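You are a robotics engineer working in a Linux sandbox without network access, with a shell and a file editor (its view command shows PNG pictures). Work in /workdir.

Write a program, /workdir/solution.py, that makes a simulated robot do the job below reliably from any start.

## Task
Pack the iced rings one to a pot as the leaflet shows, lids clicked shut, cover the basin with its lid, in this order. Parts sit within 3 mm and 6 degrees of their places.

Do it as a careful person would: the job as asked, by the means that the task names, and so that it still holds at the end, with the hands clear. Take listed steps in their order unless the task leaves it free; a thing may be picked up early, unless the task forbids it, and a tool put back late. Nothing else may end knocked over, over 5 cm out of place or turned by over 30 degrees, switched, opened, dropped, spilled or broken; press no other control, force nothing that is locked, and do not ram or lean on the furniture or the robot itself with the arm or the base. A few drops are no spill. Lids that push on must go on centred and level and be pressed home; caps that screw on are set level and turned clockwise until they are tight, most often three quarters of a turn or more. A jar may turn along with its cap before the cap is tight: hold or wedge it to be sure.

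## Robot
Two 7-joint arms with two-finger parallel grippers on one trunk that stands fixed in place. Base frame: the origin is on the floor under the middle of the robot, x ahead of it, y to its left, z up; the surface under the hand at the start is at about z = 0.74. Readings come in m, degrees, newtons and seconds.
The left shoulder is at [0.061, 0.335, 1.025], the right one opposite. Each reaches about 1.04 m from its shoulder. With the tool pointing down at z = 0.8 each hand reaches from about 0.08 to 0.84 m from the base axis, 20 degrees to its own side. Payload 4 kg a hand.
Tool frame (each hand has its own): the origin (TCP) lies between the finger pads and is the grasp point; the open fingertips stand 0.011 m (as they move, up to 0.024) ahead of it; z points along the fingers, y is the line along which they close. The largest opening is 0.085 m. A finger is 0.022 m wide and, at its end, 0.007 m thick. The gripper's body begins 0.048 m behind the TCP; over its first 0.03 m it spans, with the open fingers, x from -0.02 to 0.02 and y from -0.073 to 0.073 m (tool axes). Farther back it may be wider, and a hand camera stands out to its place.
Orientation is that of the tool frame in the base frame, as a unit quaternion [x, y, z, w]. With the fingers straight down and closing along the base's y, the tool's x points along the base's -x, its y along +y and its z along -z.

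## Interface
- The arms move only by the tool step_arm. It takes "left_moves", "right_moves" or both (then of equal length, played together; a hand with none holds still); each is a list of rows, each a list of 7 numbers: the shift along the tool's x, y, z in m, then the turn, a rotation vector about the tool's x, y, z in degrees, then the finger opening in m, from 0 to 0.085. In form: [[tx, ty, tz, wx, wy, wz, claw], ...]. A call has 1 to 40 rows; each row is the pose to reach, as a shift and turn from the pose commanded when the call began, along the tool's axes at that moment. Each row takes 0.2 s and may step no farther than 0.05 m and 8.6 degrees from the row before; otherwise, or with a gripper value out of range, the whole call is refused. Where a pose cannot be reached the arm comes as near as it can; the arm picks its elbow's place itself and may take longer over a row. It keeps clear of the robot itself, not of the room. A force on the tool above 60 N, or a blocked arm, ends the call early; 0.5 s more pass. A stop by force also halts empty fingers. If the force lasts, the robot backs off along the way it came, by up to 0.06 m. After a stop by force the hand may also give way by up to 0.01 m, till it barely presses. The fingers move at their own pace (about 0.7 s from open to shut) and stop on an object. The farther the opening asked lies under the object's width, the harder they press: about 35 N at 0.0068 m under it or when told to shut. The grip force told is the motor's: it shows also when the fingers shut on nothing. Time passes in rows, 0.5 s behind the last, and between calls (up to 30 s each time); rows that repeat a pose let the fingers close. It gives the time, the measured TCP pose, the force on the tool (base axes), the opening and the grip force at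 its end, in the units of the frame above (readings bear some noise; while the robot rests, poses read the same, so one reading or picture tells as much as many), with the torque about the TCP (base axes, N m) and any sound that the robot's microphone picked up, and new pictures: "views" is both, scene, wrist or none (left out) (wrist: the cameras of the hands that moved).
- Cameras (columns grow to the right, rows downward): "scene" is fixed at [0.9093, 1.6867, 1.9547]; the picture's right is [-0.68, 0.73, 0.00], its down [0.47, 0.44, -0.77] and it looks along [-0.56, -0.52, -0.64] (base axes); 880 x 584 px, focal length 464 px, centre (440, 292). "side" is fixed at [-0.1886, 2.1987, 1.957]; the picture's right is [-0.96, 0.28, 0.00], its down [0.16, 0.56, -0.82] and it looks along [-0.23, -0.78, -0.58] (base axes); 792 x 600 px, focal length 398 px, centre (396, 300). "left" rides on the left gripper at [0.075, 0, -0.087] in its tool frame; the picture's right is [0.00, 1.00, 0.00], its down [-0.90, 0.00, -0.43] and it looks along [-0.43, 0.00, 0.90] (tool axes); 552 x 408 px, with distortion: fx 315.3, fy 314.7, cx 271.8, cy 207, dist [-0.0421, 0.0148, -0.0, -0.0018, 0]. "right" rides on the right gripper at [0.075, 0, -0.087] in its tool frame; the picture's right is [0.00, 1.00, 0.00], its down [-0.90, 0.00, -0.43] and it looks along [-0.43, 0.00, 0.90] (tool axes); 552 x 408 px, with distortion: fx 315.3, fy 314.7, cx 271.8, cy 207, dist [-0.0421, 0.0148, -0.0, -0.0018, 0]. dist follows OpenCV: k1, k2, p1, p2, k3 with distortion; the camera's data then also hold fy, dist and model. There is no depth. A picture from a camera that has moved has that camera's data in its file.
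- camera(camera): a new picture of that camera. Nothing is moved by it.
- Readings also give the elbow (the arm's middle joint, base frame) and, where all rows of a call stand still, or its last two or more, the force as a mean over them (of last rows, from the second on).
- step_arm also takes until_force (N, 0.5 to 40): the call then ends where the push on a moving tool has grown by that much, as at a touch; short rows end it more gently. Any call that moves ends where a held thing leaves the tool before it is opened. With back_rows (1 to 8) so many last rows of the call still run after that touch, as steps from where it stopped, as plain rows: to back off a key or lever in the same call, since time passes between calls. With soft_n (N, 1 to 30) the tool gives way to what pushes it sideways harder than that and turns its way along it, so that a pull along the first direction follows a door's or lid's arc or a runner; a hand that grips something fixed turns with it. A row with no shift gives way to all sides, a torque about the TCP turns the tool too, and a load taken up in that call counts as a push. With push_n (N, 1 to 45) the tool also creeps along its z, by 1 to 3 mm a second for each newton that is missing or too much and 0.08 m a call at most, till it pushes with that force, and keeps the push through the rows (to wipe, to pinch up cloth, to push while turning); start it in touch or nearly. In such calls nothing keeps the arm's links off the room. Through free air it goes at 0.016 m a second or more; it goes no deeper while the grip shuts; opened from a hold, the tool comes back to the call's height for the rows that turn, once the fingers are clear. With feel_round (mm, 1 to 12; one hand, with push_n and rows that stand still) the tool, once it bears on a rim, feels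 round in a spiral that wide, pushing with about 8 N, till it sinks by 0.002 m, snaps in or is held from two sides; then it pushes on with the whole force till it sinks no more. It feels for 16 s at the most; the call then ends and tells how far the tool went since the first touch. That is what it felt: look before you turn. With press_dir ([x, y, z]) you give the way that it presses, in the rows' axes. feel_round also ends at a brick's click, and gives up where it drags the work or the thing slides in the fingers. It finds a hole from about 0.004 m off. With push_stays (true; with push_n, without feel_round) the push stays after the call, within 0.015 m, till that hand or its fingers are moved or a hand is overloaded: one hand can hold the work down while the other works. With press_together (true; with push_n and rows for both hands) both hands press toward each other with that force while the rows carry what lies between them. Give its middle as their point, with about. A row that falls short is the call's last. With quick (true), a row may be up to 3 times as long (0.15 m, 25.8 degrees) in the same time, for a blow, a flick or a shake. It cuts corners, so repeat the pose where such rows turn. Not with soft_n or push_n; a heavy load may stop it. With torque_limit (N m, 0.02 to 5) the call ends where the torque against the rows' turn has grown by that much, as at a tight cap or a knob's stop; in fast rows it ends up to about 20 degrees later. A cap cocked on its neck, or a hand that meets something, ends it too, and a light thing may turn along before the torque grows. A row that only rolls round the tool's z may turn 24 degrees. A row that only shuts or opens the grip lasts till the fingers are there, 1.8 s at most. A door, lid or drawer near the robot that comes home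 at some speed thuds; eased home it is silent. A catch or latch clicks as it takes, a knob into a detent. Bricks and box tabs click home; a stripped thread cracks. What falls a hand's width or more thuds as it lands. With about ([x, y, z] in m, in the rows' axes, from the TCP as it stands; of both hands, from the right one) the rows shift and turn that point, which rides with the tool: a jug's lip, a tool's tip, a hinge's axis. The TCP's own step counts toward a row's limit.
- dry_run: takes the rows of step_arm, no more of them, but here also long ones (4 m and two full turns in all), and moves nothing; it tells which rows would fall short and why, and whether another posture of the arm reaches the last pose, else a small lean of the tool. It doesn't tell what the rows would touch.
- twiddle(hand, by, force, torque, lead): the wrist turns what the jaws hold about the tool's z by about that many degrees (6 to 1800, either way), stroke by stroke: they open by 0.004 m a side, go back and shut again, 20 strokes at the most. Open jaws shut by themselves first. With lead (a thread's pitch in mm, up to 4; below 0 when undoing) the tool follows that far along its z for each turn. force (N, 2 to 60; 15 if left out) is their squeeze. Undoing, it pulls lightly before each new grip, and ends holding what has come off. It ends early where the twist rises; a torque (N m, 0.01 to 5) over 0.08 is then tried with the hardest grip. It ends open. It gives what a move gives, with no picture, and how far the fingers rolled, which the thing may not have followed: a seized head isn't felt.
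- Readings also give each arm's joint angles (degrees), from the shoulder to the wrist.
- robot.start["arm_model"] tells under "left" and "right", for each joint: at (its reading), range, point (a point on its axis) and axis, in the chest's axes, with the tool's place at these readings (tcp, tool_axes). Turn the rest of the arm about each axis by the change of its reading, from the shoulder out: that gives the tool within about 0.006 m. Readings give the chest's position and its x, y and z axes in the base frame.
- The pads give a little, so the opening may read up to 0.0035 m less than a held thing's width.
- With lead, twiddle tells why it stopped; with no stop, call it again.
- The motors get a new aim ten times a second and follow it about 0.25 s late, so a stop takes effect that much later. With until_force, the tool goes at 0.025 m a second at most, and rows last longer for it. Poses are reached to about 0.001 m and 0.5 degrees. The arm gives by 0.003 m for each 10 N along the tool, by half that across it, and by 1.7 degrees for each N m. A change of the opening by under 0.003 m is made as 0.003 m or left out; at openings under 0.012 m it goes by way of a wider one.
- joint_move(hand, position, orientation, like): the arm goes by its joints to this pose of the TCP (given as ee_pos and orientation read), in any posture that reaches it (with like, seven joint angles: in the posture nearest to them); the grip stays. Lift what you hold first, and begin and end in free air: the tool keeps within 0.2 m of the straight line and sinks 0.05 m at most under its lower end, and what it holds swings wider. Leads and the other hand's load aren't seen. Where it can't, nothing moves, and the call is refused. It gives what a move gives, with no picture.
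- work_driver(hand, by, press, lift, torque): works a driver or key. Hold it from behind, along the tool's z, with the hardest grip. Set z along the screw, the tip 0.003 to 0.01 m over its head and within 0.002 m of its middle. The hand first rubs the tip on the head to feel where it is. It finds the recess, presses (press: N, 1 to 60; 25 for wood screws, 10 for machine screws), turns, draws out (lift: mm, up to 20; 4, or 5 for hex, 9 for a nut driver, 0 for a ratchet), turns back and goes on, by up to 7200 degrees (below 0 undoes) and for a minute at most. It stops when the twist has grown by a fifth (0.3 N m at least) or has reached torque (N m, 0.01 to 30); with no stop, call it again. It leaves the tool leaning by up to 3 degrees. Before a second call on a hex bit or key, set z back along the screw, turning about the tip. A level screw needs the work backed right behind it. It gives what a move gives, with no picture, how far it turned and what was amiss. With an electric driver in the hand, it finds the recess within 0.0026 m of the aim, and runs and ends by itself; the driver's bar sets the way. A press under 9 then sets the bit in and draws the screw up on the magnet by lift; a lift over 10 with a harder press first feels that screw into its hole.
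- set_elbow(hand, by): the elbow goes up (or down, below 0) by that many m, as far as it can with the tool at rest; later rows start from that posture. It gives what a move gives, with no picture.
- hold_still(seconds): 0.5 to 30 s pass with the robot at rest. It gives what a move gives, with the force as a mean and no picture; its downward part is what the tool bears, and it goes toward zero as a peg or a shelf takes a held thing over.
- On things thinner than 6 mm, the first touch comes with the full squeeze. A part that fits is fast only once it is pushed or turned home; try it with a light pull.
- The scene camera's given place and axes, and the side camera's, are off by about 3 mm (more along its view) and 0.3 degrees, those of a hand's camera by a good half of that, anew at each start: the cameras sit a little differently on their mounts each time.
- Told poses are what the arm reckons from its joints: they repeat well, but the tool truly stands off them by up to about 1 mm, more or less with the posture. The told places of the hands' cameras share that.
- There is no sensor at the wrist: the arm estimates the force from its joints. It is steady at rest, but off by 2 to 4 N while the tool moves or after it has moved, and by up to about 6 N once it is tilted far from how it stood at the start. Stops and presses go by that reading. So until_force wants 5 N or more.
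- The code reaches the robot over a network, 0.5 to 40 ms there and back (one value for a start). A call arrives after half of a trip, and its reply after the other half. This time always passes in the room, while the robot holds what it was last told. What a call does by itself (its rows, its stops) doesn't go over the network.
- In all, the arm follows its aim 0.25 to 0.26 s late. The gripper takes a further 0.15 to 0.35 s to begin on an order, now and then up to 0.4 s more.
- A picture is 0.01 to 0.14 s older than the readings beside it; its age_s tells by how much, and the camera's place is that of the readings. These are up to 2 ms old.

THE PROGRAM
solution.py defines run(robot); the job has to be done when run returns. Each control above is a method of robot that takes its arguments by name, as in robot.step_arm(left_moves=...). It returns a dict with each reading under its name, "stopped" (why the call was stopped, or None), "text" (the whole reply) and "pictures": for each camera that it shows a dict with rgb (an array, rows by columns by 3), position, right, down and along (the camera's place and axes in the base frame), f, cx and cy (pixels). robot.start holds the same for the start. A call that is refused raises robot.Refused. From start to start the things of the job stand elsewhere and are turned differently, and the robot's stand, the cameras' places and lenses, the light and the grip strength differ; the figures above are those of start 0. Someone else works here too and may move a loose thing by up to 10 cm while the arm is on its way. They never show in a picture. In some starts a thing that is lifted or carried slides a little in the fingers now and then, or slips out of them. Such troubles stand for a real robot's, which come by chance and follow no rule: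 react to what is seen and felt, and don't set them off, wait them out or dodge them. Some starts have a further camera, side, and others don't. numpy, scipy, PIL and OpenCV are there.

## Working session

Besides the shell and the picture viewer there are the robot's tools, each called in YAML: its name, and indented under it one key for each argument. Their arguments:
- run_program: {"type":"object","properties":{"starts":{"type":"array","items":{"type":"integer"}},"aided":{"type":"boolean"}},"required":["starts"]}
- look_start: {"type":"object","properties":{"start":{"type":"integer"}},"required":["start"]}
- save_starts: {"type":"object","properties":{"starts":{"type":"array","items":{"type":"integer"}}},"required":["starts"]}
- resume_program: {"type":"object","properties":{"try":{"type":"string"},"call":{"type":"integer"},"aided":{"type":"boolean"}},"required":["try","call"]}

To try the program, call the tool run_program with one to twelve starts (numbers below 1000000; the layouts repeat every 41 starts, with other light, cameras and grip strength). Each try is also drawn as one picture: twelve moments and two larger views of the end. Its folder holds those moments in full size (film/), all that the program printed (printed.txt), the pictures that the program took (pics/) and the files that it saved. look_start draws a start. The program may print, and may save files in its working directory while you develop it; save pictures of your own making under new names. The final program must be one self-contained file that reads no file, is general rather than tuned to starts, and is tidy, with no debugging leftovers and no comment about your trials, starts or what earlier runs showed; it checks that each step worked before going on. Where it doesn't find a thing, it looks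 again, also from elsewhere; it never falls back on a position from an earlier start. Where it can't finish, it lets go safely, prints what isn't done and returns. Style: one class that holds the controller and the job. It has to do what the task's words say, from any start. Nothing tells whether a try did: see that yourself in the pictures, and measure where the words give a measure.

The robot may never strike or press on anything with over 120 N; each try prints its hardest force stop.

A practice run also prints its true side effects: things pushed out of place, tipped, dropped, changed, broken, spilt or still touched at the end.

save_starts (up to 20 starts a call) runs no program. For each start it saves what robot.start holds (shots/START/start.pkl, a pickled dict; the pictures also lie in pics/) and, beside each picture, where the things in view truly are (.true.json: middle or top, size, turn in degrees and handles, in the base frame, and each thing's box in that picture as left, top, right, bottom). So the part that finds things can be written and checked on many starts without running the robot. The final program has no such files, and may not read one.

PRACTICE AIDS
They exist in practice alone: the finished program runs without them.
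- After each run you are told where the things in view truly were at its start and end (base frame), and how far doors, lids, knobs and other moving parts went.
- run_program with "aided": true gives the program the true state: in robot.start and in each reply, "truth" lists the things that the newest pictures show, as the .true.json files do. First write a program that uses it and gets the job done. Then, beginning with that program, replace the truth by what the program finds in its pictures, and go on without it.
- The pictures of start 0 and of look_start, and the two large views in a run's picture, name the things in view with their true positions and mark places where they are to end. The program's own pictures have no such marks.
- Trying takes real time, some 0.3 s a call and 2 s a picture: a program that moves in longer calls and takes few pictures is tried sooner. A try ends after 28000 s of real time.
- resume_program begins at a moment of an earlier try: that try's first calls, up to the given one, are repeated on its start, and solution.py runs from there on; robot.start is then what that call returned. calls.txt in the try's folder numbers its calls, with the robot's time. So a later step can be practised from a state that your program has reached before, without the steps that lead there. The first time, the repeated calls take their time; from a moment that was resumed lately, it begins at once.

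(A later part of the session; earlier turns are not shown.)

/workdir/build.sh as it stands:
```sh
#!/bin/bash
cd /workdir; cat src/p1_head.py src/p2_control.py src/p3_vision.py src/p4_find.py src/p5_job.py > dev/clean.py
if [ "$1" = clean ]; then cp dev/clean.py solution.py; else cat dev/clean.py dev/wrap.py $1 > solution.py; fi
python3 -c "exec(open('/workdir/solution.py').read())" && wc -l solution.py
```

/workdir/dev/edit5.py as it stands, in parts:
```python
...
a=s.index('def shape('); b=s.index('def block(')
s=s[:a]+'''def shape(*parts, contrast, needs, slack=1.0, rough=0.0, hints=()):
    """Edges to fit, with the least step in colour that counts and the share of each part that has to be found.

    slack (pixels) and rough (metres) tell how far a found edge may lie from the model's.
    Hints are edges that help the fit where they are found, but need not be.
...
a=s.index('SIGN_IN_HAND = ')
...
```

```bash
cd /workdir; cat > dev/pics_sheet.py <<'E'
import sys,cv2,numpy as np
run=sys.argv[1]; names=sys.argv[2:]
ims=[]
import glob
for n in names:
    f=glob.glob(f'/workdir/runs/{run}/pics/{n}_*.png')[0]
    im=cv2.imread(f); cv2.putText(im,n,(5,25),0,0.8,(0,0,255),2); ims.append(cv2.resize(im,None,fx=.8,fy=.8,interpolation=cv2.INTER_AREA))
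while len(ims)%4: ims.append(ims[0]*0)
cv2.imwrite('/workdir/v/a.png',np.vstack([np.hstack(ims[i:i+4]) for i in range(0,len(ims),4)]))
E
python3 dev/pics_sheet.py 049_start238 452 454 458 464 473 483 487 488 489 494 495 496 500 501 502 507; cp v/a.png v/b.png;  python3 dev/pics_sheet.py 049_start238 526 527 528 532 534 535 549 559 568 572 573 574 578 580 581 596; cat dev/wrap.py; cat dev/resume.py; cat dev/x_res.py
```

```text
# ---- development wrapper
import pickle, sys, time, traceback
_Plain = Packer
def _truth(s):
    t = s.get("truth") or []
    return t["things"] if isinstance(t, dict) else t
class Packer(_Plain):
    def __init__(s, robot):
        s.logf = open("log.txt", "w"); s.nv = 0; s.cur = ""; s.t0 = time.time()
        super().__init__(robot)
        s.skip = None
        if "RESUME" in globals():
            import base64
            d = pickle.loads(base64.b64decode(RESUME)); s.skip = d["step"]; s.mount = d["mount"]; s.busy = d["busy"]
            s.rightmost = d["rightmost"]; s.wood = d.get("wood", dict.fromkeys(SHOULDER, np.array([-.18, .56]))); s.opening = d["opening"]
            K = {k.name: k for k in (BOARD, TRAY, BASIN, COVER, SIGN, POT, LID, RING)}
            s.taken = [SimpleNamespace(kind=K[k], place=p) for k, p in d.get("taken", [])]
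            for t in d["things"]:
                t = dict(t); t = s.add(K[t.pop("kind")], **t)
                for a, k in (("board", BOARD), ("tray", TRAY), ("basin", BASIN), ("cover", COVER)):
                    if t.kind is k: setattr(s, a, t)
    def snapshot(s, name):
        pickle.dump(dict(step=name, time=s.state["time_s"], mount=s.mount, wood=s.wood, busy=s.busy, rightmost=s.rightmost, opening=s.opening, taken=[(t.kind.name, t.place) for t in s.taken],
                         things=[{**vars(t), "kind": t.kind.name} for t in s.things]), open("s_" + name.replace(" ", "_") + ".pkl", "wb"))
    def log(s, *a): print(*a, file=s.logf, flush=True)
    def who(s):
        f = sys._getframe(2); n = []
        while f and f.f_code.co_name not in ("persist", "work"):
            if f.f_code.co_name not in ("move", "play", "make_view", "fit", "wrapped"): n.append(f.f_code.co_name)
            f = f.f_back
        return ">".join(n[::-1])
    def persist(s, name, step):
        if s.skip not in (None, name): return True
        s.skip = None
        if name == globals().get("STOP"): s.skip = "nothing"; return True
        s.snapshot(name)
        s.cur = name; s.log("=====", name, round(time.time() - s.t0))
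        def wrapped():
            try: step()
            except Exception as e:
                s.log("!!!!", repr(e))
                if not isinstance(e, RuntimeError): s.log(traceback.format_exc())
                raise
        return super().persist(name, wrapped)
    def play(s, hand, poses, **o):
        s.calls = getattr(s, "calls", 0) + 1
        try: super().play(hand, poses, **o)
        finally:
            d = s.state; T = s.tool(hand); sh, tu = change(poses[-1], T)
            extra = [l for l in d["text"].split("\n") if not l.startswith(("left_", "right_", "chest", "time_s", "pictures")) and "joints allow" not in l]
            s.log(f"{d['time_s']:6.1f} {hand[0]} {s.who()} n{len(poses)} p", T[:3, 3].round(4), f"y{yaw_of(T):.0f} pi{np.degrees(np.arcsin(T[2,0])):.0f} e", (sh * 1e3).round(1), f"{np.degrees(norm(tu)):.1f} F", d[hand + "_contact_force"], "w", d[hand + "_width"], d[hand + "_finger_force"], "q", np.round(d[hand + "_joint angles"]).astype(int), "ey", round(d[hand + "_elbow"][1], 2), str(extra)[:200] if extra else "")
    def unfold(s, hand, posture):
        q = np.round(s.state[hand + "_joint angles"]).astype(int); t = s.state["time_s"]; super().unfold(hand, posture); d = s.state
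        s.log(f"   unfold {hand}", q, np.round(d[hand + "_joint angles"]).astype(int), f"{d['time_s']-t:.1f}", d["stopped"])
    def make_view(s, hand, picture):
        v = super().make_view(hand, picture); s.nv += 1; v.n = s.nv; v.truth = _truth(s.state)
        keep = {k: x for k, x in s.state.items() if k != "pictures"}
        pic = dict(picture); pic["rgb"] = cv2.imencode(".png", picture["rgb"], [cv2.IMWRITE_PNG_COMPRESSION, 1])[1]
        pickle.dump(dict(state=keep, hand=hand, picture=pic, mount=s.mount, wood=s.wood, step=s.cur, who=s.who(),
                         load=s.load and (s.load.thing.kind.name, s.load.held),
                         things=[(t.kind.name, t.place, t.well, t.icing) for t in s.things]), open(f"v{s.nv:03d}.pkl", "wb"))
        s.log(f"   view {s.nv}")
        return v
    def fit(s, view, model, place, free="xyw", reach=8):
        r = super().fit(view, model, place, free, reach)
        names = {id(v): k for k, v in globals().items()}; names.update({id(v.model): k for k, v in globals().items() if hasattr(v, "model")})
        nm = names.get(id(model), "BOARD"); who = s.who().split(">")[-1]
        tn = {"EMP": "biscuit pot", "POT": "biscuit pot", "RIN": "iced ring", "LID": "pot lid", "SIG": "flavour sign", "BOA": "filling board", "COV": "wide blue lid", "KNO": "wide blue lid", "BAS": "shallow blue basin"}.get(nm[:3])
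        c = [t for t in getattr(view, "truth", []) if t["name"] == tn]; err = ""
        if c:
            t = min(c, key=lambda t: norm(np.array(t["centre"][:2]) - r.place[:2, 3]))
            if norm(r.place[:2, 3] - t['centre'][:2]) < .02: err = f"err {((r.place[:2, 3] - t['centre'][:2]) * 1e3).round(1)} top {t['foot_top_z'][1]} tilt {t['tilt']}"
        if who not in ("notice", "<listcomp>", "see_sign", "retrieve_cover") or (who == "notice" and (r.good or r.support > .4)):
            s.log(f"     fit {nm} {who} {'ok' if r.good else 'NO'} sup {r.support:.2f} sh {r.shown:.2f}", r.place[:3, 3].round(4), f"y{yaw_of(r.place):.1f} d", ((r.place - place)[:3, 3] * 1e3).round(1), err)
        return r
    def scan(s, views, kind, near):
        t0 = time.time(); R = super().scan(views, kind, near); T, sc = R.place, R.trust; c = apply(T, [0, 0, -.03 if kind is SIGN_ON_EDGE else {"pot": -.0125, "lid": -.008}.get(kind.name, 0)]); err = ""
        tr = [t for v in views for t in v.truth if t["name"] == {"pot": "biscuit pot", "ring": "iced ring", "lid": "pot lid", "sign": "flavour sign", "knob": "wide blue lid"}[kind.name]]
        if tr:
            t = min(tr, key=lambda t: norm(c - t["centre"])); err = f"err {((c - t['centre']) * 1e3).round()} true tilt {t['tilt']}"
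        s.log(f"   SCAN {views[0].n} {kind.name}{'-edge' * (kind is SIGN_ON_EDGE)} {sc:.2f}", c.round(3), f"tilt {np.degrees(np.arccos(T[2,2])):.0f} off {norm(c[:2]-near[:2])*1e3:.0f}", err, f"t {time.time()-t0:.0f}")
        return R
    def colour(s, view, place):
        points = np.vstack([circle(radius, 0.004, UP, spacing=0.002) for radius in np.arange(0.007, 0.0165, 0.001)])
        c = super().colour(view, place); s.log("     colour", c, *(s.tint(view, apply(place, points[:, 0])) - s.wood[view.hand]).round(3)); return c
    def see_sign(s, view):
        a = view.tool @ s.load.held; super().see_sign(view); s.log("     see_sign", *[x.round(4) for x in change(a, view.tool @ s.load.held)])
    def plan(s, things, goal, usual):
        t = time.time(); p = super().plan(things, goal, usual); T = p.place @ p.grip
        s.log(f"   plan {p.hand} {p.thing.kind.name}", p.place[:2, 3].round(3), f"yaw {yaw_of(T):.0f} pitch {np.degrees(np.arcsin(T[2,0])):.0f} clear {s.clearance([T], p.thing.kind.gap, p.thing)[0]*1e3:.1f} tilt {np.degrees(np.arccos(min(1, p.place[2,2]))):.0f} spin {yaw_of(p.place):.0f} z {p.place[2,3]:.3f} t {time.time()-t:.1f}")
        return p
np.set_printoptions(suppress=True, linewidth=200)
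import sys,pickle,base64,os,re
run,step=sys.argv[1:3]; d=pickle.load(open(f'/workdir/runs/{run}/s_{step}.pkl','rb'))
open('/workdir/dev/x_res.py','w').write(f'\nRESUME={base64.b64encode(pickle.dumps(d)).decode()!r}\n'+(f'STOP={sys.argv[3].replace("_"," ")!r}\n' if len(sys.argv)>3 else '')+(open(os.environ['X']).read() if 'X' in os.environ else ''))
os.system('/workdir/build.sh dev/x_res.py')
print([l.strip() for l in open(f'/workdir/runs/{run}/calls.txt') if abs(float(l.split()[1])-d['time'])<.15])

RESUME='gASVvB4AAAAAAAB9lCiMBHN0ZXCUjA9zZXQgdGhlIHNpZ24gdXCUjAR0aW1llEdAlXrMzMzMzYwFbW91bnSUfZQojARsZWZ0lIwWbnVtcHkuX2NvcmUubXVsdGlhcnJheZSMDF9yZWNvbnN0cnVjdJSTlIwFbnVtcHmUjAduZGFycmF5lJOUSwCFlEMBYpSHlFKUKEsBSwRLBIaUaAqMBWR0eXBllJOUjAJmOJSJiIeUUpQoSwOMATyUTk5OSv////9K/////0sAdJRiiUOAjk7aiv7/7z/qDFyygYFIv2bVzD4B3k2/ZMeYKeRFQz9Kn4euz4xIP9M1Fx79/+8/UPzUR547WD8ORF/p5SkmPyDWcCm31E0/UPUCa3o+WL+HFMHV/P/vP619GwgUFF6/AAAAAAAAAAAAAAAAAAAAAAAAAAAAAAAAAAAAAAAA8D+UdJRijAVyaWdodJRoCWgMSwCFlGgOh5RSlChLAUsESwSGlGgWiUOAfBYnrv3/7z+oKCpXFm9QP59R1Udi/lG/RClTh2HkST+4UK/yhnJQv9aZ6Fv+/+8/XK5p6M51SL86z9Sb6+pUP/X8UWc9+1E/4HrAuQx/SD8F3aYm/v/vP+4Ei9gqV2i/AAAAAAAAAAAAAAAAAAAAAAAAAAAAAAAAAAAAAAAA8D+UdJRidYwEYnVzeZRoG4wJcmlnaHRtb3N0lGgHjAZzY2FsYXKUk5RoE4wCZjiUiYiHlFKUKEsDaBdOTk5K/////0r/////SwB0lGJDCFYSrcc6ZOK/lIaUUpSMB29wZW5pbmeUfZQoaAZHP6gQYk3S8apoG0c/seuFHrhR7HWMBXRha2VulF2UKIwDcG90lGgJaAxLAIWUaA6HlFKUKEsBSwRLBIaUaBaJQ4AAAAAAAADwPwAAAAAAAAAAAAAAAAAAAAC9WsFiWs7hPwAAAAAAAAAAAAAAAAAA8D8AAAAAAAAAANzjmlN8Yt2/AAAAAAAAAAAAAAAAAAAAAAAAAAAAAPA/z/dT46Wb6D8AAAAAAAAAAAAAAAAAAAAAAAAAAAAAAAAAAAAAAADwP5R0lGKGlGgxaAloDEsAhZRoDoeUUpQoSwFLBEsEhpRoFolDgAAAAAAAAPA/AAAAAAAAAAAAAAAAAAAAAB3BocEX4eE/AAAAAAAAAAAAAAAAAADwPwAAAAAAAAAAFTNa5h3f178AAAAAAAAAAAAAAAAAAAAAAAAAAAAA8D/P91PjpZvoPwAAAAAAAAAAAAAAAAAAAAAAAAAAAAAAAAAAAAAAAPA/lHSUYoaUaDFoCWgMSwCFlGgOh5RSlChLAUsESwSGlGgWiUOAAAAAAAAA8D8AAAAAAAAAAAAAAAAAAAAALNlR2Dzz4T8AAAAAAAAAAAAAAAAAAPA/AAAAAAAAAAB8tkVKllrSvwAAAAAAAAAAAAAAAAAAAAAAAAAAAADwP8/3U+Olm+g/AAAAAAAAAAAAAAAAAAAAAAAAAAAAAAAAAAAAAAAA8D+UdJRihpRoMWgJaAxLAIWUaA6HlFKUKEsBSwRLBIaUaBaJQ4AAAAAAAADwPwAAAAAAAAAAAAAAAAAAAACAZaOp/JDdPwAAAAAAAAAAAAAAAAAA8D8AAAAAAAAAALpP4u5cMt6/AAAAAAAAAAAAAAAAAAAAAAAAAAAAAPA/z/dT46Wb6D8AAAAAAAAAAAAAAAAAAAAAAAAAAAAAAAAAAAAAAADwP5R0lGKGlGgxaAloDEsAhZRoDoeUUpQoSwFLBEsEhpRoFolDgAAAAAAAAPA/AAAAAAAAAAAAAAAAAAAAAFyCgIM/2t4/AAAAAAAAAAAAAAAAAADwPwAAAAAAAAAAIwNiQSI00r8AAAAAAAAAAAAAAAAAAAAAAAAAAAA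A8D/P91PjpZvoPwAAAAAAAAAAAAAAAAAAAAAAAAAAAAAAAAAAAAAAAPA/lHSUYoaUaDFoCWgMSwCFlGgOh5RSlChLAUsESwSGlGgWiUOAAAAAAAAA8D8AAAAAAAAAAAAAAAAAAAAAiC9tQxez3j8AAAAAAAAAAAAAAAAAAPA/AAAAAAAAAABprZvDf7jXvwAAAAAAAAAAAAAAAAAAAAAAAAAAAADwP8/3U+Olm+g/AAAAAAAAAAAAAAAAAAAAAAAAAAAAAAAAAAAAAAAA8D+UdJRihpSMBHJpbmeUaAloDEsAhZRoDoeUUpQoSwFLBEsEhpRoFolDgAAAAAAAAPA/AAAAAAAAAAAAAAAAAAAAAHgko4wGPOU/AAAAAAAAAAAAAAAAAADwPwAAAAAAAAAAvyvHxsDO0j8AAAAAAAAAAAAAAAAAAAAAAAAAAAAA8D/VeOkmMQjoPwAAAAAAAAAAAAAAAAAAAAAAAAAAAAAAAAAAAAAAAPA/lHSUYoaUaFxoCWgMSwCFlGgOh5RSlChLAUsESwSGlGgWiUOAAAAAAAAA8D8AAAAAAAAAAAAAAAAAAAAARsvYC+jl5j8AAAAAAAAAAAAAAAAAAPA/AAAAAAAAAACH45C7C/HSPwAAAAAAAAAAAAAAAAAAAAAAAAAAAADwP9V46SYxCOg/AAAAAAAAAAAAAAAAAAAAAAAAAAAAAAAAAAAAAAAA8D+UdJRihpRoXGgJaAxLAIWUaA6HlFKUKEsBSwRLBIaUaBaJQ4AAAAAAAADwPwAAAAAAAAAAAAAAAAAAAADDOHBdktTmPwAAAAAAAAAAAAAAAAAA8D8AAAAAAAAAAJGqPCFu0dY/AAAAAAAAAAAAAAAAAAAAAAAAAAAAAPA/1XjpJjEI6D8AAAAAAAAAAAAAAAAAAAAAAAAAAAAAAAAAAAAAAADwP5R0lGKGlGhcaAloDEsAhZRoDoeUUpQoSwFLBEsEhpRoFolDgAAAAAAAAPA/AAAAAAAAAAAAAAAAAAAAAOO2/Efoj+M/AAAAAAAAAAAAAAAAAADwPwAAAAAAAAAAuDFKP+mi0j8AAAAAAAAAAAAAAAAAAAAAAAAAAAAA8D/VeOkmMQjoPwAAAAAAAAAAAAAAAAAAAAAAAAAAAAAAAAAAAAAAAPA/lHSUYoaUaFxoCWgMSwCFlGgOh5RSlChLAUsESwSGlGgWiUOAAAAAAAAA8D8AAAAAAAAAAAAAAAAAAAAAmEMIuy174z8AAAAAAAAAAAAAAAAAAPA/AAAAAAAAAABlDrvsnW/WPwAAAAAAAAAAAAAAAAAAAAAAAAAAAADwP9V46SYxCOg/AAAAAAAAAAAAAAAAAAAAAAAAAAAAAAAAAAAAAAAA8D+UdJRihpRoXGgJaAxLAIWUaA6HlFKUKEsBSwRLBIaUaBaJQ4AAAAAAAADwPwAAAAAAAAAAAAAAAAAAAACvoz0Sh3noPwAAAAAAAAAAAAAAAAAA8D8AAAAAAAAAAFleXJ/a9NY/AAAAAAAAAAAAAAAAAAAAAAAAAAAAAPA/1XjpJjEI6D8AAAAAAAAAAAAAAAAAAAAAAAAAAAAAAAAAAAAAAADwP5R0lGKGlIwDbGlklGgJaAxLAIWUaA6HlFKUKEsBSwRLBIaUaBaJQ4AAAAAAAADwPwAAAAAAAAAAAAAAAAAAAAAhyWr3M2fkPwAAAAAAAAAAAAAAAAAA8D8AAAAAAAAAAAJ6FJDxA9i/AAAAAAAAAAAAAAAAAAAAAAAAAAAAAPA/UrgehetR6D8AAAAAAAAAAAAAAAAAAAAAAAAAAAAAAAAAAAAAAADwP5R0lGKGlGiHaAloDEsAhZRoDoeUUpQoSwFLBEsEhpRoFolDgAAAAAAAAPA/AAAAAAAAAAAAAAAAAAAAALqT0TfQ8OY/AAAAAAAAAAAAAAAAAADwPwAAAAAAAAAAVkiEwuwk2L8AAAAAAAAAAAAAAAAAAAAAAAAAAAAA8D9SuB6F61HoPwAAAAAAAAAAAAAAAAAAAAAAAAAAAAAAAAAAAAAAAPA/lHSUYoaUaIdoCWgMSwCFlGgOh5RSlChLAUsESwSGlGgWiUOAAAAAAAAA8D8AAAAAAAAAAAAAAAAAAAAA3S5wGzfb5j8AAAAAAAAAAAAAAAAAAPA/AAAAAAAAAAAF0kkiha7dvwAAAAAAAAAAAAAAAAAAAAAAAAAAAADwP1K4HoXrUeg/AAAAAAAAAAAAAAAAAAAAAAAAAAAAAAAAAAAAAAAA8D+UdJRihpRoh2gJaAxLAIWUaA6HlFKUKEsBSwRLBIaUaBaJQ4AAAAAAAADwPwAAAAAAAAAAAAAAAAAAAAAP8i7xu1PkPwAAAAAAAAAAAAAAAAAA8D8AAAAAAAAAABPLZnvBjN2/AAAAAAAAAAA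AAAAAAAAAAAAAAAAAAPA/UrgehetR6D8AAAAAAAAAAAAAAAAAAAAAAAAAAAAAAAAAAAAAAADwP5R0lGKGlGiHaAloDEsAhZRoDoeUUpQoSwFLBEsEhpRoFolDgAAAAAAAAPA/AAAAAAAAAAAAAAAAAAAAAHbGrRi0B+g/AAAAAAAAAAAAAAAAAADwPwAAAAAAAAAAvictB3Tc0r8AAAAAAAAAAAAAAAAAAAAAAAAAAAAA8D9SuB6F61HoPwAAAAAAAAAAAAAAAAAAAAAAAAAAAAAAAAAAAAAAAPA/lHSUYoaUaIdoCWgMSwCFlGgOh5RSlChLAUsESwSGlGgWiUOAAAAAAAAA8D8AAAAAAAAAAAAAAAAAAAAAqqZsQV155D8AAAAAAAAAAAAAAAAAAPA/AAAAAAAAAAAO8BFx8HvSvwAAAAAAAAAAAAAAAAAAAAAAAAAAAADwP1K4HoXrUeg/AAAAAAAAAAAAAAAAAAAAAAAAAAAAAAAAAAAAAAAA8D+UdJRihpRljAZ0aGluZ3OUXZQofZQojARraW5klIwFYm9hcmSUjAVwbGFjZZRoCWgMSwCFlGgOh5RSlChLAUsESwSGlGgWiUOAhLV/iPz/7z9kc5Fee8pdvwAAAAAAAAAAxaa/zz865z+Vc5Fee8pdP4G1f4j8/+8/AAAAAAAAAADoxXkDvHKsvwAAAAAAAAAAAAAAAAAAAADH///////vP9NNYhBYOeg/AAAAAAAAAAAAAAAAAAAAAAAAAAAAAAAAAAAAAAAA8D+UdJRijAR3ZWxslE6MBWljaW5nlE51fZQoaLWMBWJhc2lulGi3aAloDEsAhZRoDoeUUpQoSwFLBEsEhpRoFolDgEtQDhPF9u8/TdL8iFFMqL8AAAAAAAAAAOMdRRbAAeY/TdL8iFFMqD9MUA4TxfbvPwAAAAAAAAAAGY1AyS7P1D8AAAAAAAAAAAAAAAAAAAAA////////7z/OGVHaG3zpPwAAAAAAAAAAAAAAAAAAAAAAAAAAAAAAAAAAAAAAAPA/lHSUYmi+Tmi/TnV9lChotYwJYmFzaW4gbGlklGi3aAloDEsAhZRoDoeUUpQoSwFLBEsEhpRoFolDgBem8rpfR1Q/ORrFZP7/778AAAAAAAAAAIO8sokqS+A/ORrFZP7/7z8YpvK6X0dUPwAAAAAAAAAAA4h7GH10sL8AAAAAAAAAAAAAAAAAAAAA////////7z+KjuTyH9LnPwAAAAAAAAAAAAAAAAAAAAAAAAAAAAAAAAAAAAAAAPA/lHSUYmi+Tmi/TnV9lChotYwEdHJheZRot2gJaAxLAIWUaA6HlFKUKEsBSwRLBIaUaBaJQ4Axdkzqcv3vPz/8ImG0jZk/AAAAAAAAAADAMIe93bPjPz/8ImG0jZm/M3ZM6nL97z8AAAAAAAAAAL2zkveN9te/AAAAAAAAAAAAAAAAAAAAAAAAAAAAAPA/AAAAAAAA6D8AAAAAAAAAAAAAAAAAAAAAAAAAAAAAAAAAAAAAAADwP5R0lGJovk5ov051fZQoaLWMBHNpZ26UaLdoCWgMSwCFlGgOh5RSlChLAUsESwSGlGgWiUOAfHm6taX97z/GdFfOMoqYPwAAAAAAAAAAxTVWTAv16D/GdFfOMoqYv3x5urWl/e8/AAAAAAAAAIDo1Kw/DTzYvwAAAAAAAACAAAAAAAAAAAAAAAAAAADwP+58PzVeuuk/AAAAAAAAAAAAAAAAAAAAAAAAAAAAAAAAAAAAAAAA8D+UdJRiaL5OaL9OdX2UKGi1aDFot2gJaAxLAIWUaA6HlFKUKEsBSwRLBIaUaBaJQ4CQtX+I/P/vP2RzkV57yl2/AAAAAAAAAACyxgc9KC3oP5VzkV57yl0/fLV/iPz/7z8AAAAAAAAAABIIge1UkZk/AAAAAAAAAAAAAAAAAAAAANr//////+8/QGIQWDm06D8AAAAAAAAAAAAAAAAAAAAAAAAAAAAAAAAAAAAAAADwP5R0lGJovkc/nrhR64UeuEc/tHrhR64Ue4aUaL9OdX2UKGi1aDFot2gJaAxLAIWUaA6HlFKUKEsBSwRLBIaUaBaJQ4CRtX+I/P/vP2dzkV57yl2/AAAAAAAAAACV7WC27y3oP5FzkV57yl0/erV/iPz/7z8AAAAAAAAAAEKNc5m1TKy/AAAAAAAAAAAAAAAAAAAAANn//////+8/QGIQWDm06D8AAAAAAAAAAAAAAAAAAAAAAAAAAAAAAAAAAAAAAADwP5R0lGJovkc/nrhR64UeuEsAhpRov051fZQoaLVoMWi3aAloDEsAhZRoDoeUUpQoSwFLBEsEhpRoFolDgJC1f4j8/+8/ZXORXnvKXb8AAAAAAAAAAAtUFhZKJ+g/lXORXnvKXT97tX+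I/P/vPwAAAAAAAAAAvjRQtFhJwb8AAAAAAAAAAAAAAAAAAAAA2f//////7z9AYhBYObToPwAAAAAAAAAAAAAAAAAAAAAAAAAAAAAAAAAAAAAAAPA/lHSUYmi+Rz+euFHrhR64R7+0euFHrhR7hpRov051fZQoaLVoMWi3aAloDEsAhZRoDoeUUpQoSwFLBEsEhpRoFolDgI+1f4j8/+8/ZXORXnvKXb8AAAAAAAAAAE7RLOzQnuU/mXORXnvKXT97tX+I/P/vPwAAAAAAAAAAPSXFWnw1mT8AAAAAAAAAAAAAAAAAAAAA2P//////7z9BYhBYObToPwAAAAAAAAAAAAAAAAAAAAAAAAAAAAAAAAAAAAAAAPA/lHSUYmi+R7+pmZmZmZmaRz+0euFHrhR7hpRov051fZQoaLVoMWi3aAloDEsAhZRoDoeUUpQoSwFLBEsEhpRoFolDgI21f4j8/+8/ZHORXnvKXb8AAAAAAAAAAN351Z9FouU/i3ORXnvKXT98tX+I/P/vPwAAAAAAAAAAkMPob5qSrL8AAAAAAAAAAAAAAAAAAAAA1v//////7z9CYhBYObToPwAAAAAAAAAAAAAAAAAAAAAAAAAAAAAAAAAAAAAAAPA/lHSUYmi+R7+pmZmZmZmaSwCGlGi/TnV9lChotWgxaLdoCWgMSwCFlGgOh5RSlChLAUsESwSGlGgWiUOAi7V/iPz/7z9lc5Fee8pdvwAAAAAAAAAA8qRrk/WW5T+Mc5Fee8pdP3u1f4j8/+8/AAAAAAAAAAA+0xygxHDBvwAAAAAAAAAAAAAAAAAAAADV///////vP0JiEFg5tOg/AAAAAAAAAAAAAAAAAAAAAAAAAAAAAAAAAAAAAAAA8D+UdJRiaL5Hv6mZmZmZmZpHv7R64UeuFHuGlGi/TnV9lChotWhcaLdoCWgMSwCFlGgOh5RSlChLAUsESwSGlGgWiUOAjbV/iPz/7z9gc5Fee8pdvwAAAAAAAAAA9WRt0L6Y5T+Tc5Fee8pdP3y1f4j8/+8/AAAAAAAAAABRbHzf9EKZPwAAAAAAAAAAAAAAAAAAAADV///////vPwaDwMqhReg/AAAAAAAAAAAAAAAAAAAAAAAAAAAAAAAAAAAAAAAA8D+UdJRiaL5o/2i/jAV3aGl0ZZR1fZQoaLVoXGi3aAloDEsAhZRoDoeUUpQoSwFLBEsEhpRoFolDgI21f4j8/+8/Z3ORXnvKXb8AAAAAAAAAAIs7gSFqoOU/l3ORXnvKXT9+tX+I/P/vPwAAAAAAAAAAknUjmTKBq78AAAAAAAAAAAAAAAAAAAAA1P//////7z8Hg8DKoUXoPwAAAAAAAAAAAAAAAAAAAAAAAAAAAAAAAAAAAAAAAPA/lHSUYmi+agcBAABov4wEcGlua5R1fZQoaLVoXGi3aAloDEsAhZRoDoeUUpQoSwFLBEsEhpRoFolDgI61f4j8/+8/a3ORXnvKXb8AAAAAAAAAAPx9UXAsmOU/pHORXnvKXT9+tX+I/P/vPwAAAAAAAAAANFMVuhFqwb8AAAAAAAAAAAAAAAAAAAAA0///////7z8Ig8DKoUXoPwAAAAAAAAAAAAAAAAAAAAAAAAAAAAAAAAAAAAAAAPA/lHSUYmi+ag8BAABov4wFZ3JlZW6UdX2UKGi1aFxot2gJaAxLAIWUaA6HlFKUKEsBSwRLBIaUaBaJQ4COtX+I/P/vP2BzkV57yl2/AAAAAAAAAACliKSMYiboP5xzkV57yl0/fLV/iPz/7z8AAAAAAAAAAEZxZxUa/5k/AAAAAAAAAAAAAAAAAAAAANH//////+8/CYPAyqFF6D8AAAAAAAAAAAAAAAAAAAAAAAAAAAAAAAAAAAAAAADwP5R0lGJovmjnaL9qHwEAAHV9lChotWhcaLdoCWgMSwCFlGgOh5RSlChLAUsESwSGlGgWiUOAjbV/iPz/7z9lc5Fee8pdvwAAAAAAAAAAldwtPvkr6D+Tc5Fee8pdP3u1f4j8/+8/AAAAAAAAAAArtSKAcNurvwAAAAAAAAAAAAAAAAAAAADR///////vPwqDwMqhReg/AAAAAAAAAAAAAAAAAAAAAAAAAAAAAAAAAAAAAAAA8D+UdJRiaL5o72i/aicBAAB1fZQoaLVoXGi3aAloDEsAhZRoDoeUUpQoSwFLBEsEhpRoFolDgIy1f4j8/+8/bHORXnvKXb8AAAAAAAAAAC4cscSRJ+g/l3ORXnvKXT98tX+I/P/vPwAAAAAAAAAAgAlkqlItwb8AAAAAAAAAAAAAAAAAAAAA0P//////7z8Kg8DKoUXoPwAAAAAAAAAAAAAAAAAAAAAAAAAAAAAAAAAAAAAAAPA/lHSUYmi+aPdov2oXAQAAdX2UKGi1aId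ot2gJaAxLAIWUaA6HlFKUKEsBSwRLBIaUaBaJQ4CLtX+I/P/vP2RzkV57yl2/AAAAAAAAAABJteuVpzDoP5tzkV57yl0/fbV/iPz/7z8AAAAAAAAAAI7lLAL7y5k/AAAAAAAAAAAAAAAAAAAAAM7//////+8/bpMYBFYO6T8AAAAAAAAAAAAAAAAAAAAAAAAAAAAAAAAAAAAAAADwP5R0lGJovmjnaL9OdX2UKGi1aIdot2gJaAxLAIWUaA6HlFKUKEsBSwRLBIaUaBaJQ4CKtX+I/P/vP2RzkV57yl2/AAAAAAAAAAD9ZDvpSjDoP5lzkV57yl0/fbV/iPz/7z8AAAAAAAAAAFkQn0IbFKy/AAAAAAAAAAAAAAAAAAAAAM3//////+8/cZMYBFYO6T8AAAAAAAAAAAAAAAAAAAAAAAAAAAAAAAAAAAAAAADwP5R0lGJovmjvaL9OdX2UKGi1aIdot2gJaAxLAIWUaA6HlFKUKEsBSwRLBIaUaBaJQ4CJtX+I/P/vP2ZzkV57yl2/AAAAAAAAAAC+tIPpwynoP5dzkV57yl0/gbV/iPz/7z8AAAAAAAAAADQduArnRMG/AAAAAAAAAAAAAAAAAAAAAMr//////+8/cpMYBFYO6T8AAAAAAAAAAAAAAAAAAAAAAAAAAAAAAAAAAAAAAADwP5R0lGJovmj3aL9OdX2UKGi1aIdot2gJaAxLAIWUaA6HlFKUKEsBSwRLBIaUaBaJQ4CItX+I/P/vP2RzkV57yl2/AAAAAAAAAACZD7soYaDlP5ZzkV57yl0/gbV/iPz/7z8AAAAAAAAAAJGaVEsZlZk/AAAAAAAAAAAAAAAAAAAAAMr//////+8/cpMYBFYO6T8AAAAAAAAAAAAAAAAAAAAAAAAAAAAAAAAAAAAAAADwP5R0lGJovmj/aL9OdX2UKGi1aIdot2gJaAxLAIWUaA6HlFKUKEsBSwRLBIaUaBaJQ4CGtX+I/P/vP2RzkV57yl2/AAAAAAAAAAA2Sqz8iaLlP5VzkV57yl0/f7V/iPz/7z8AAAAAAAAAAJUp8A/br6y/AAAAAAAAAAAAAAAAAAAAAMj//////+8/c5MYBFYO6T8AAAAAAAAAAAAAAAAAAAAAAAAAAAAAAAAAAAAAAADwP5R0lGJovmoHAQAAaL9OdX2UKGi1aIdot2gJaAxLAIWUaA6HlFKUKEsBSwRLBIaUaBaJQ4CEtX+I/P/vP2RzkV57yl2/AAAAAAAAAADdIrLV1JvlP5VzkV57yl0/gbV/iPz/7z8AAAAAAAAAALRusvMEacG/AAAAAAAAAAAAAAAAAAAAAMf//////+8/c5MYBFYO6T8AAAAAAAAAAAAAAAAAAAAAAAAAAAAAAAAAAAAAAADwP5R0lGJovmoPAQAAaL9OdWV1Lg=='
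STOP='cover the basin'
```

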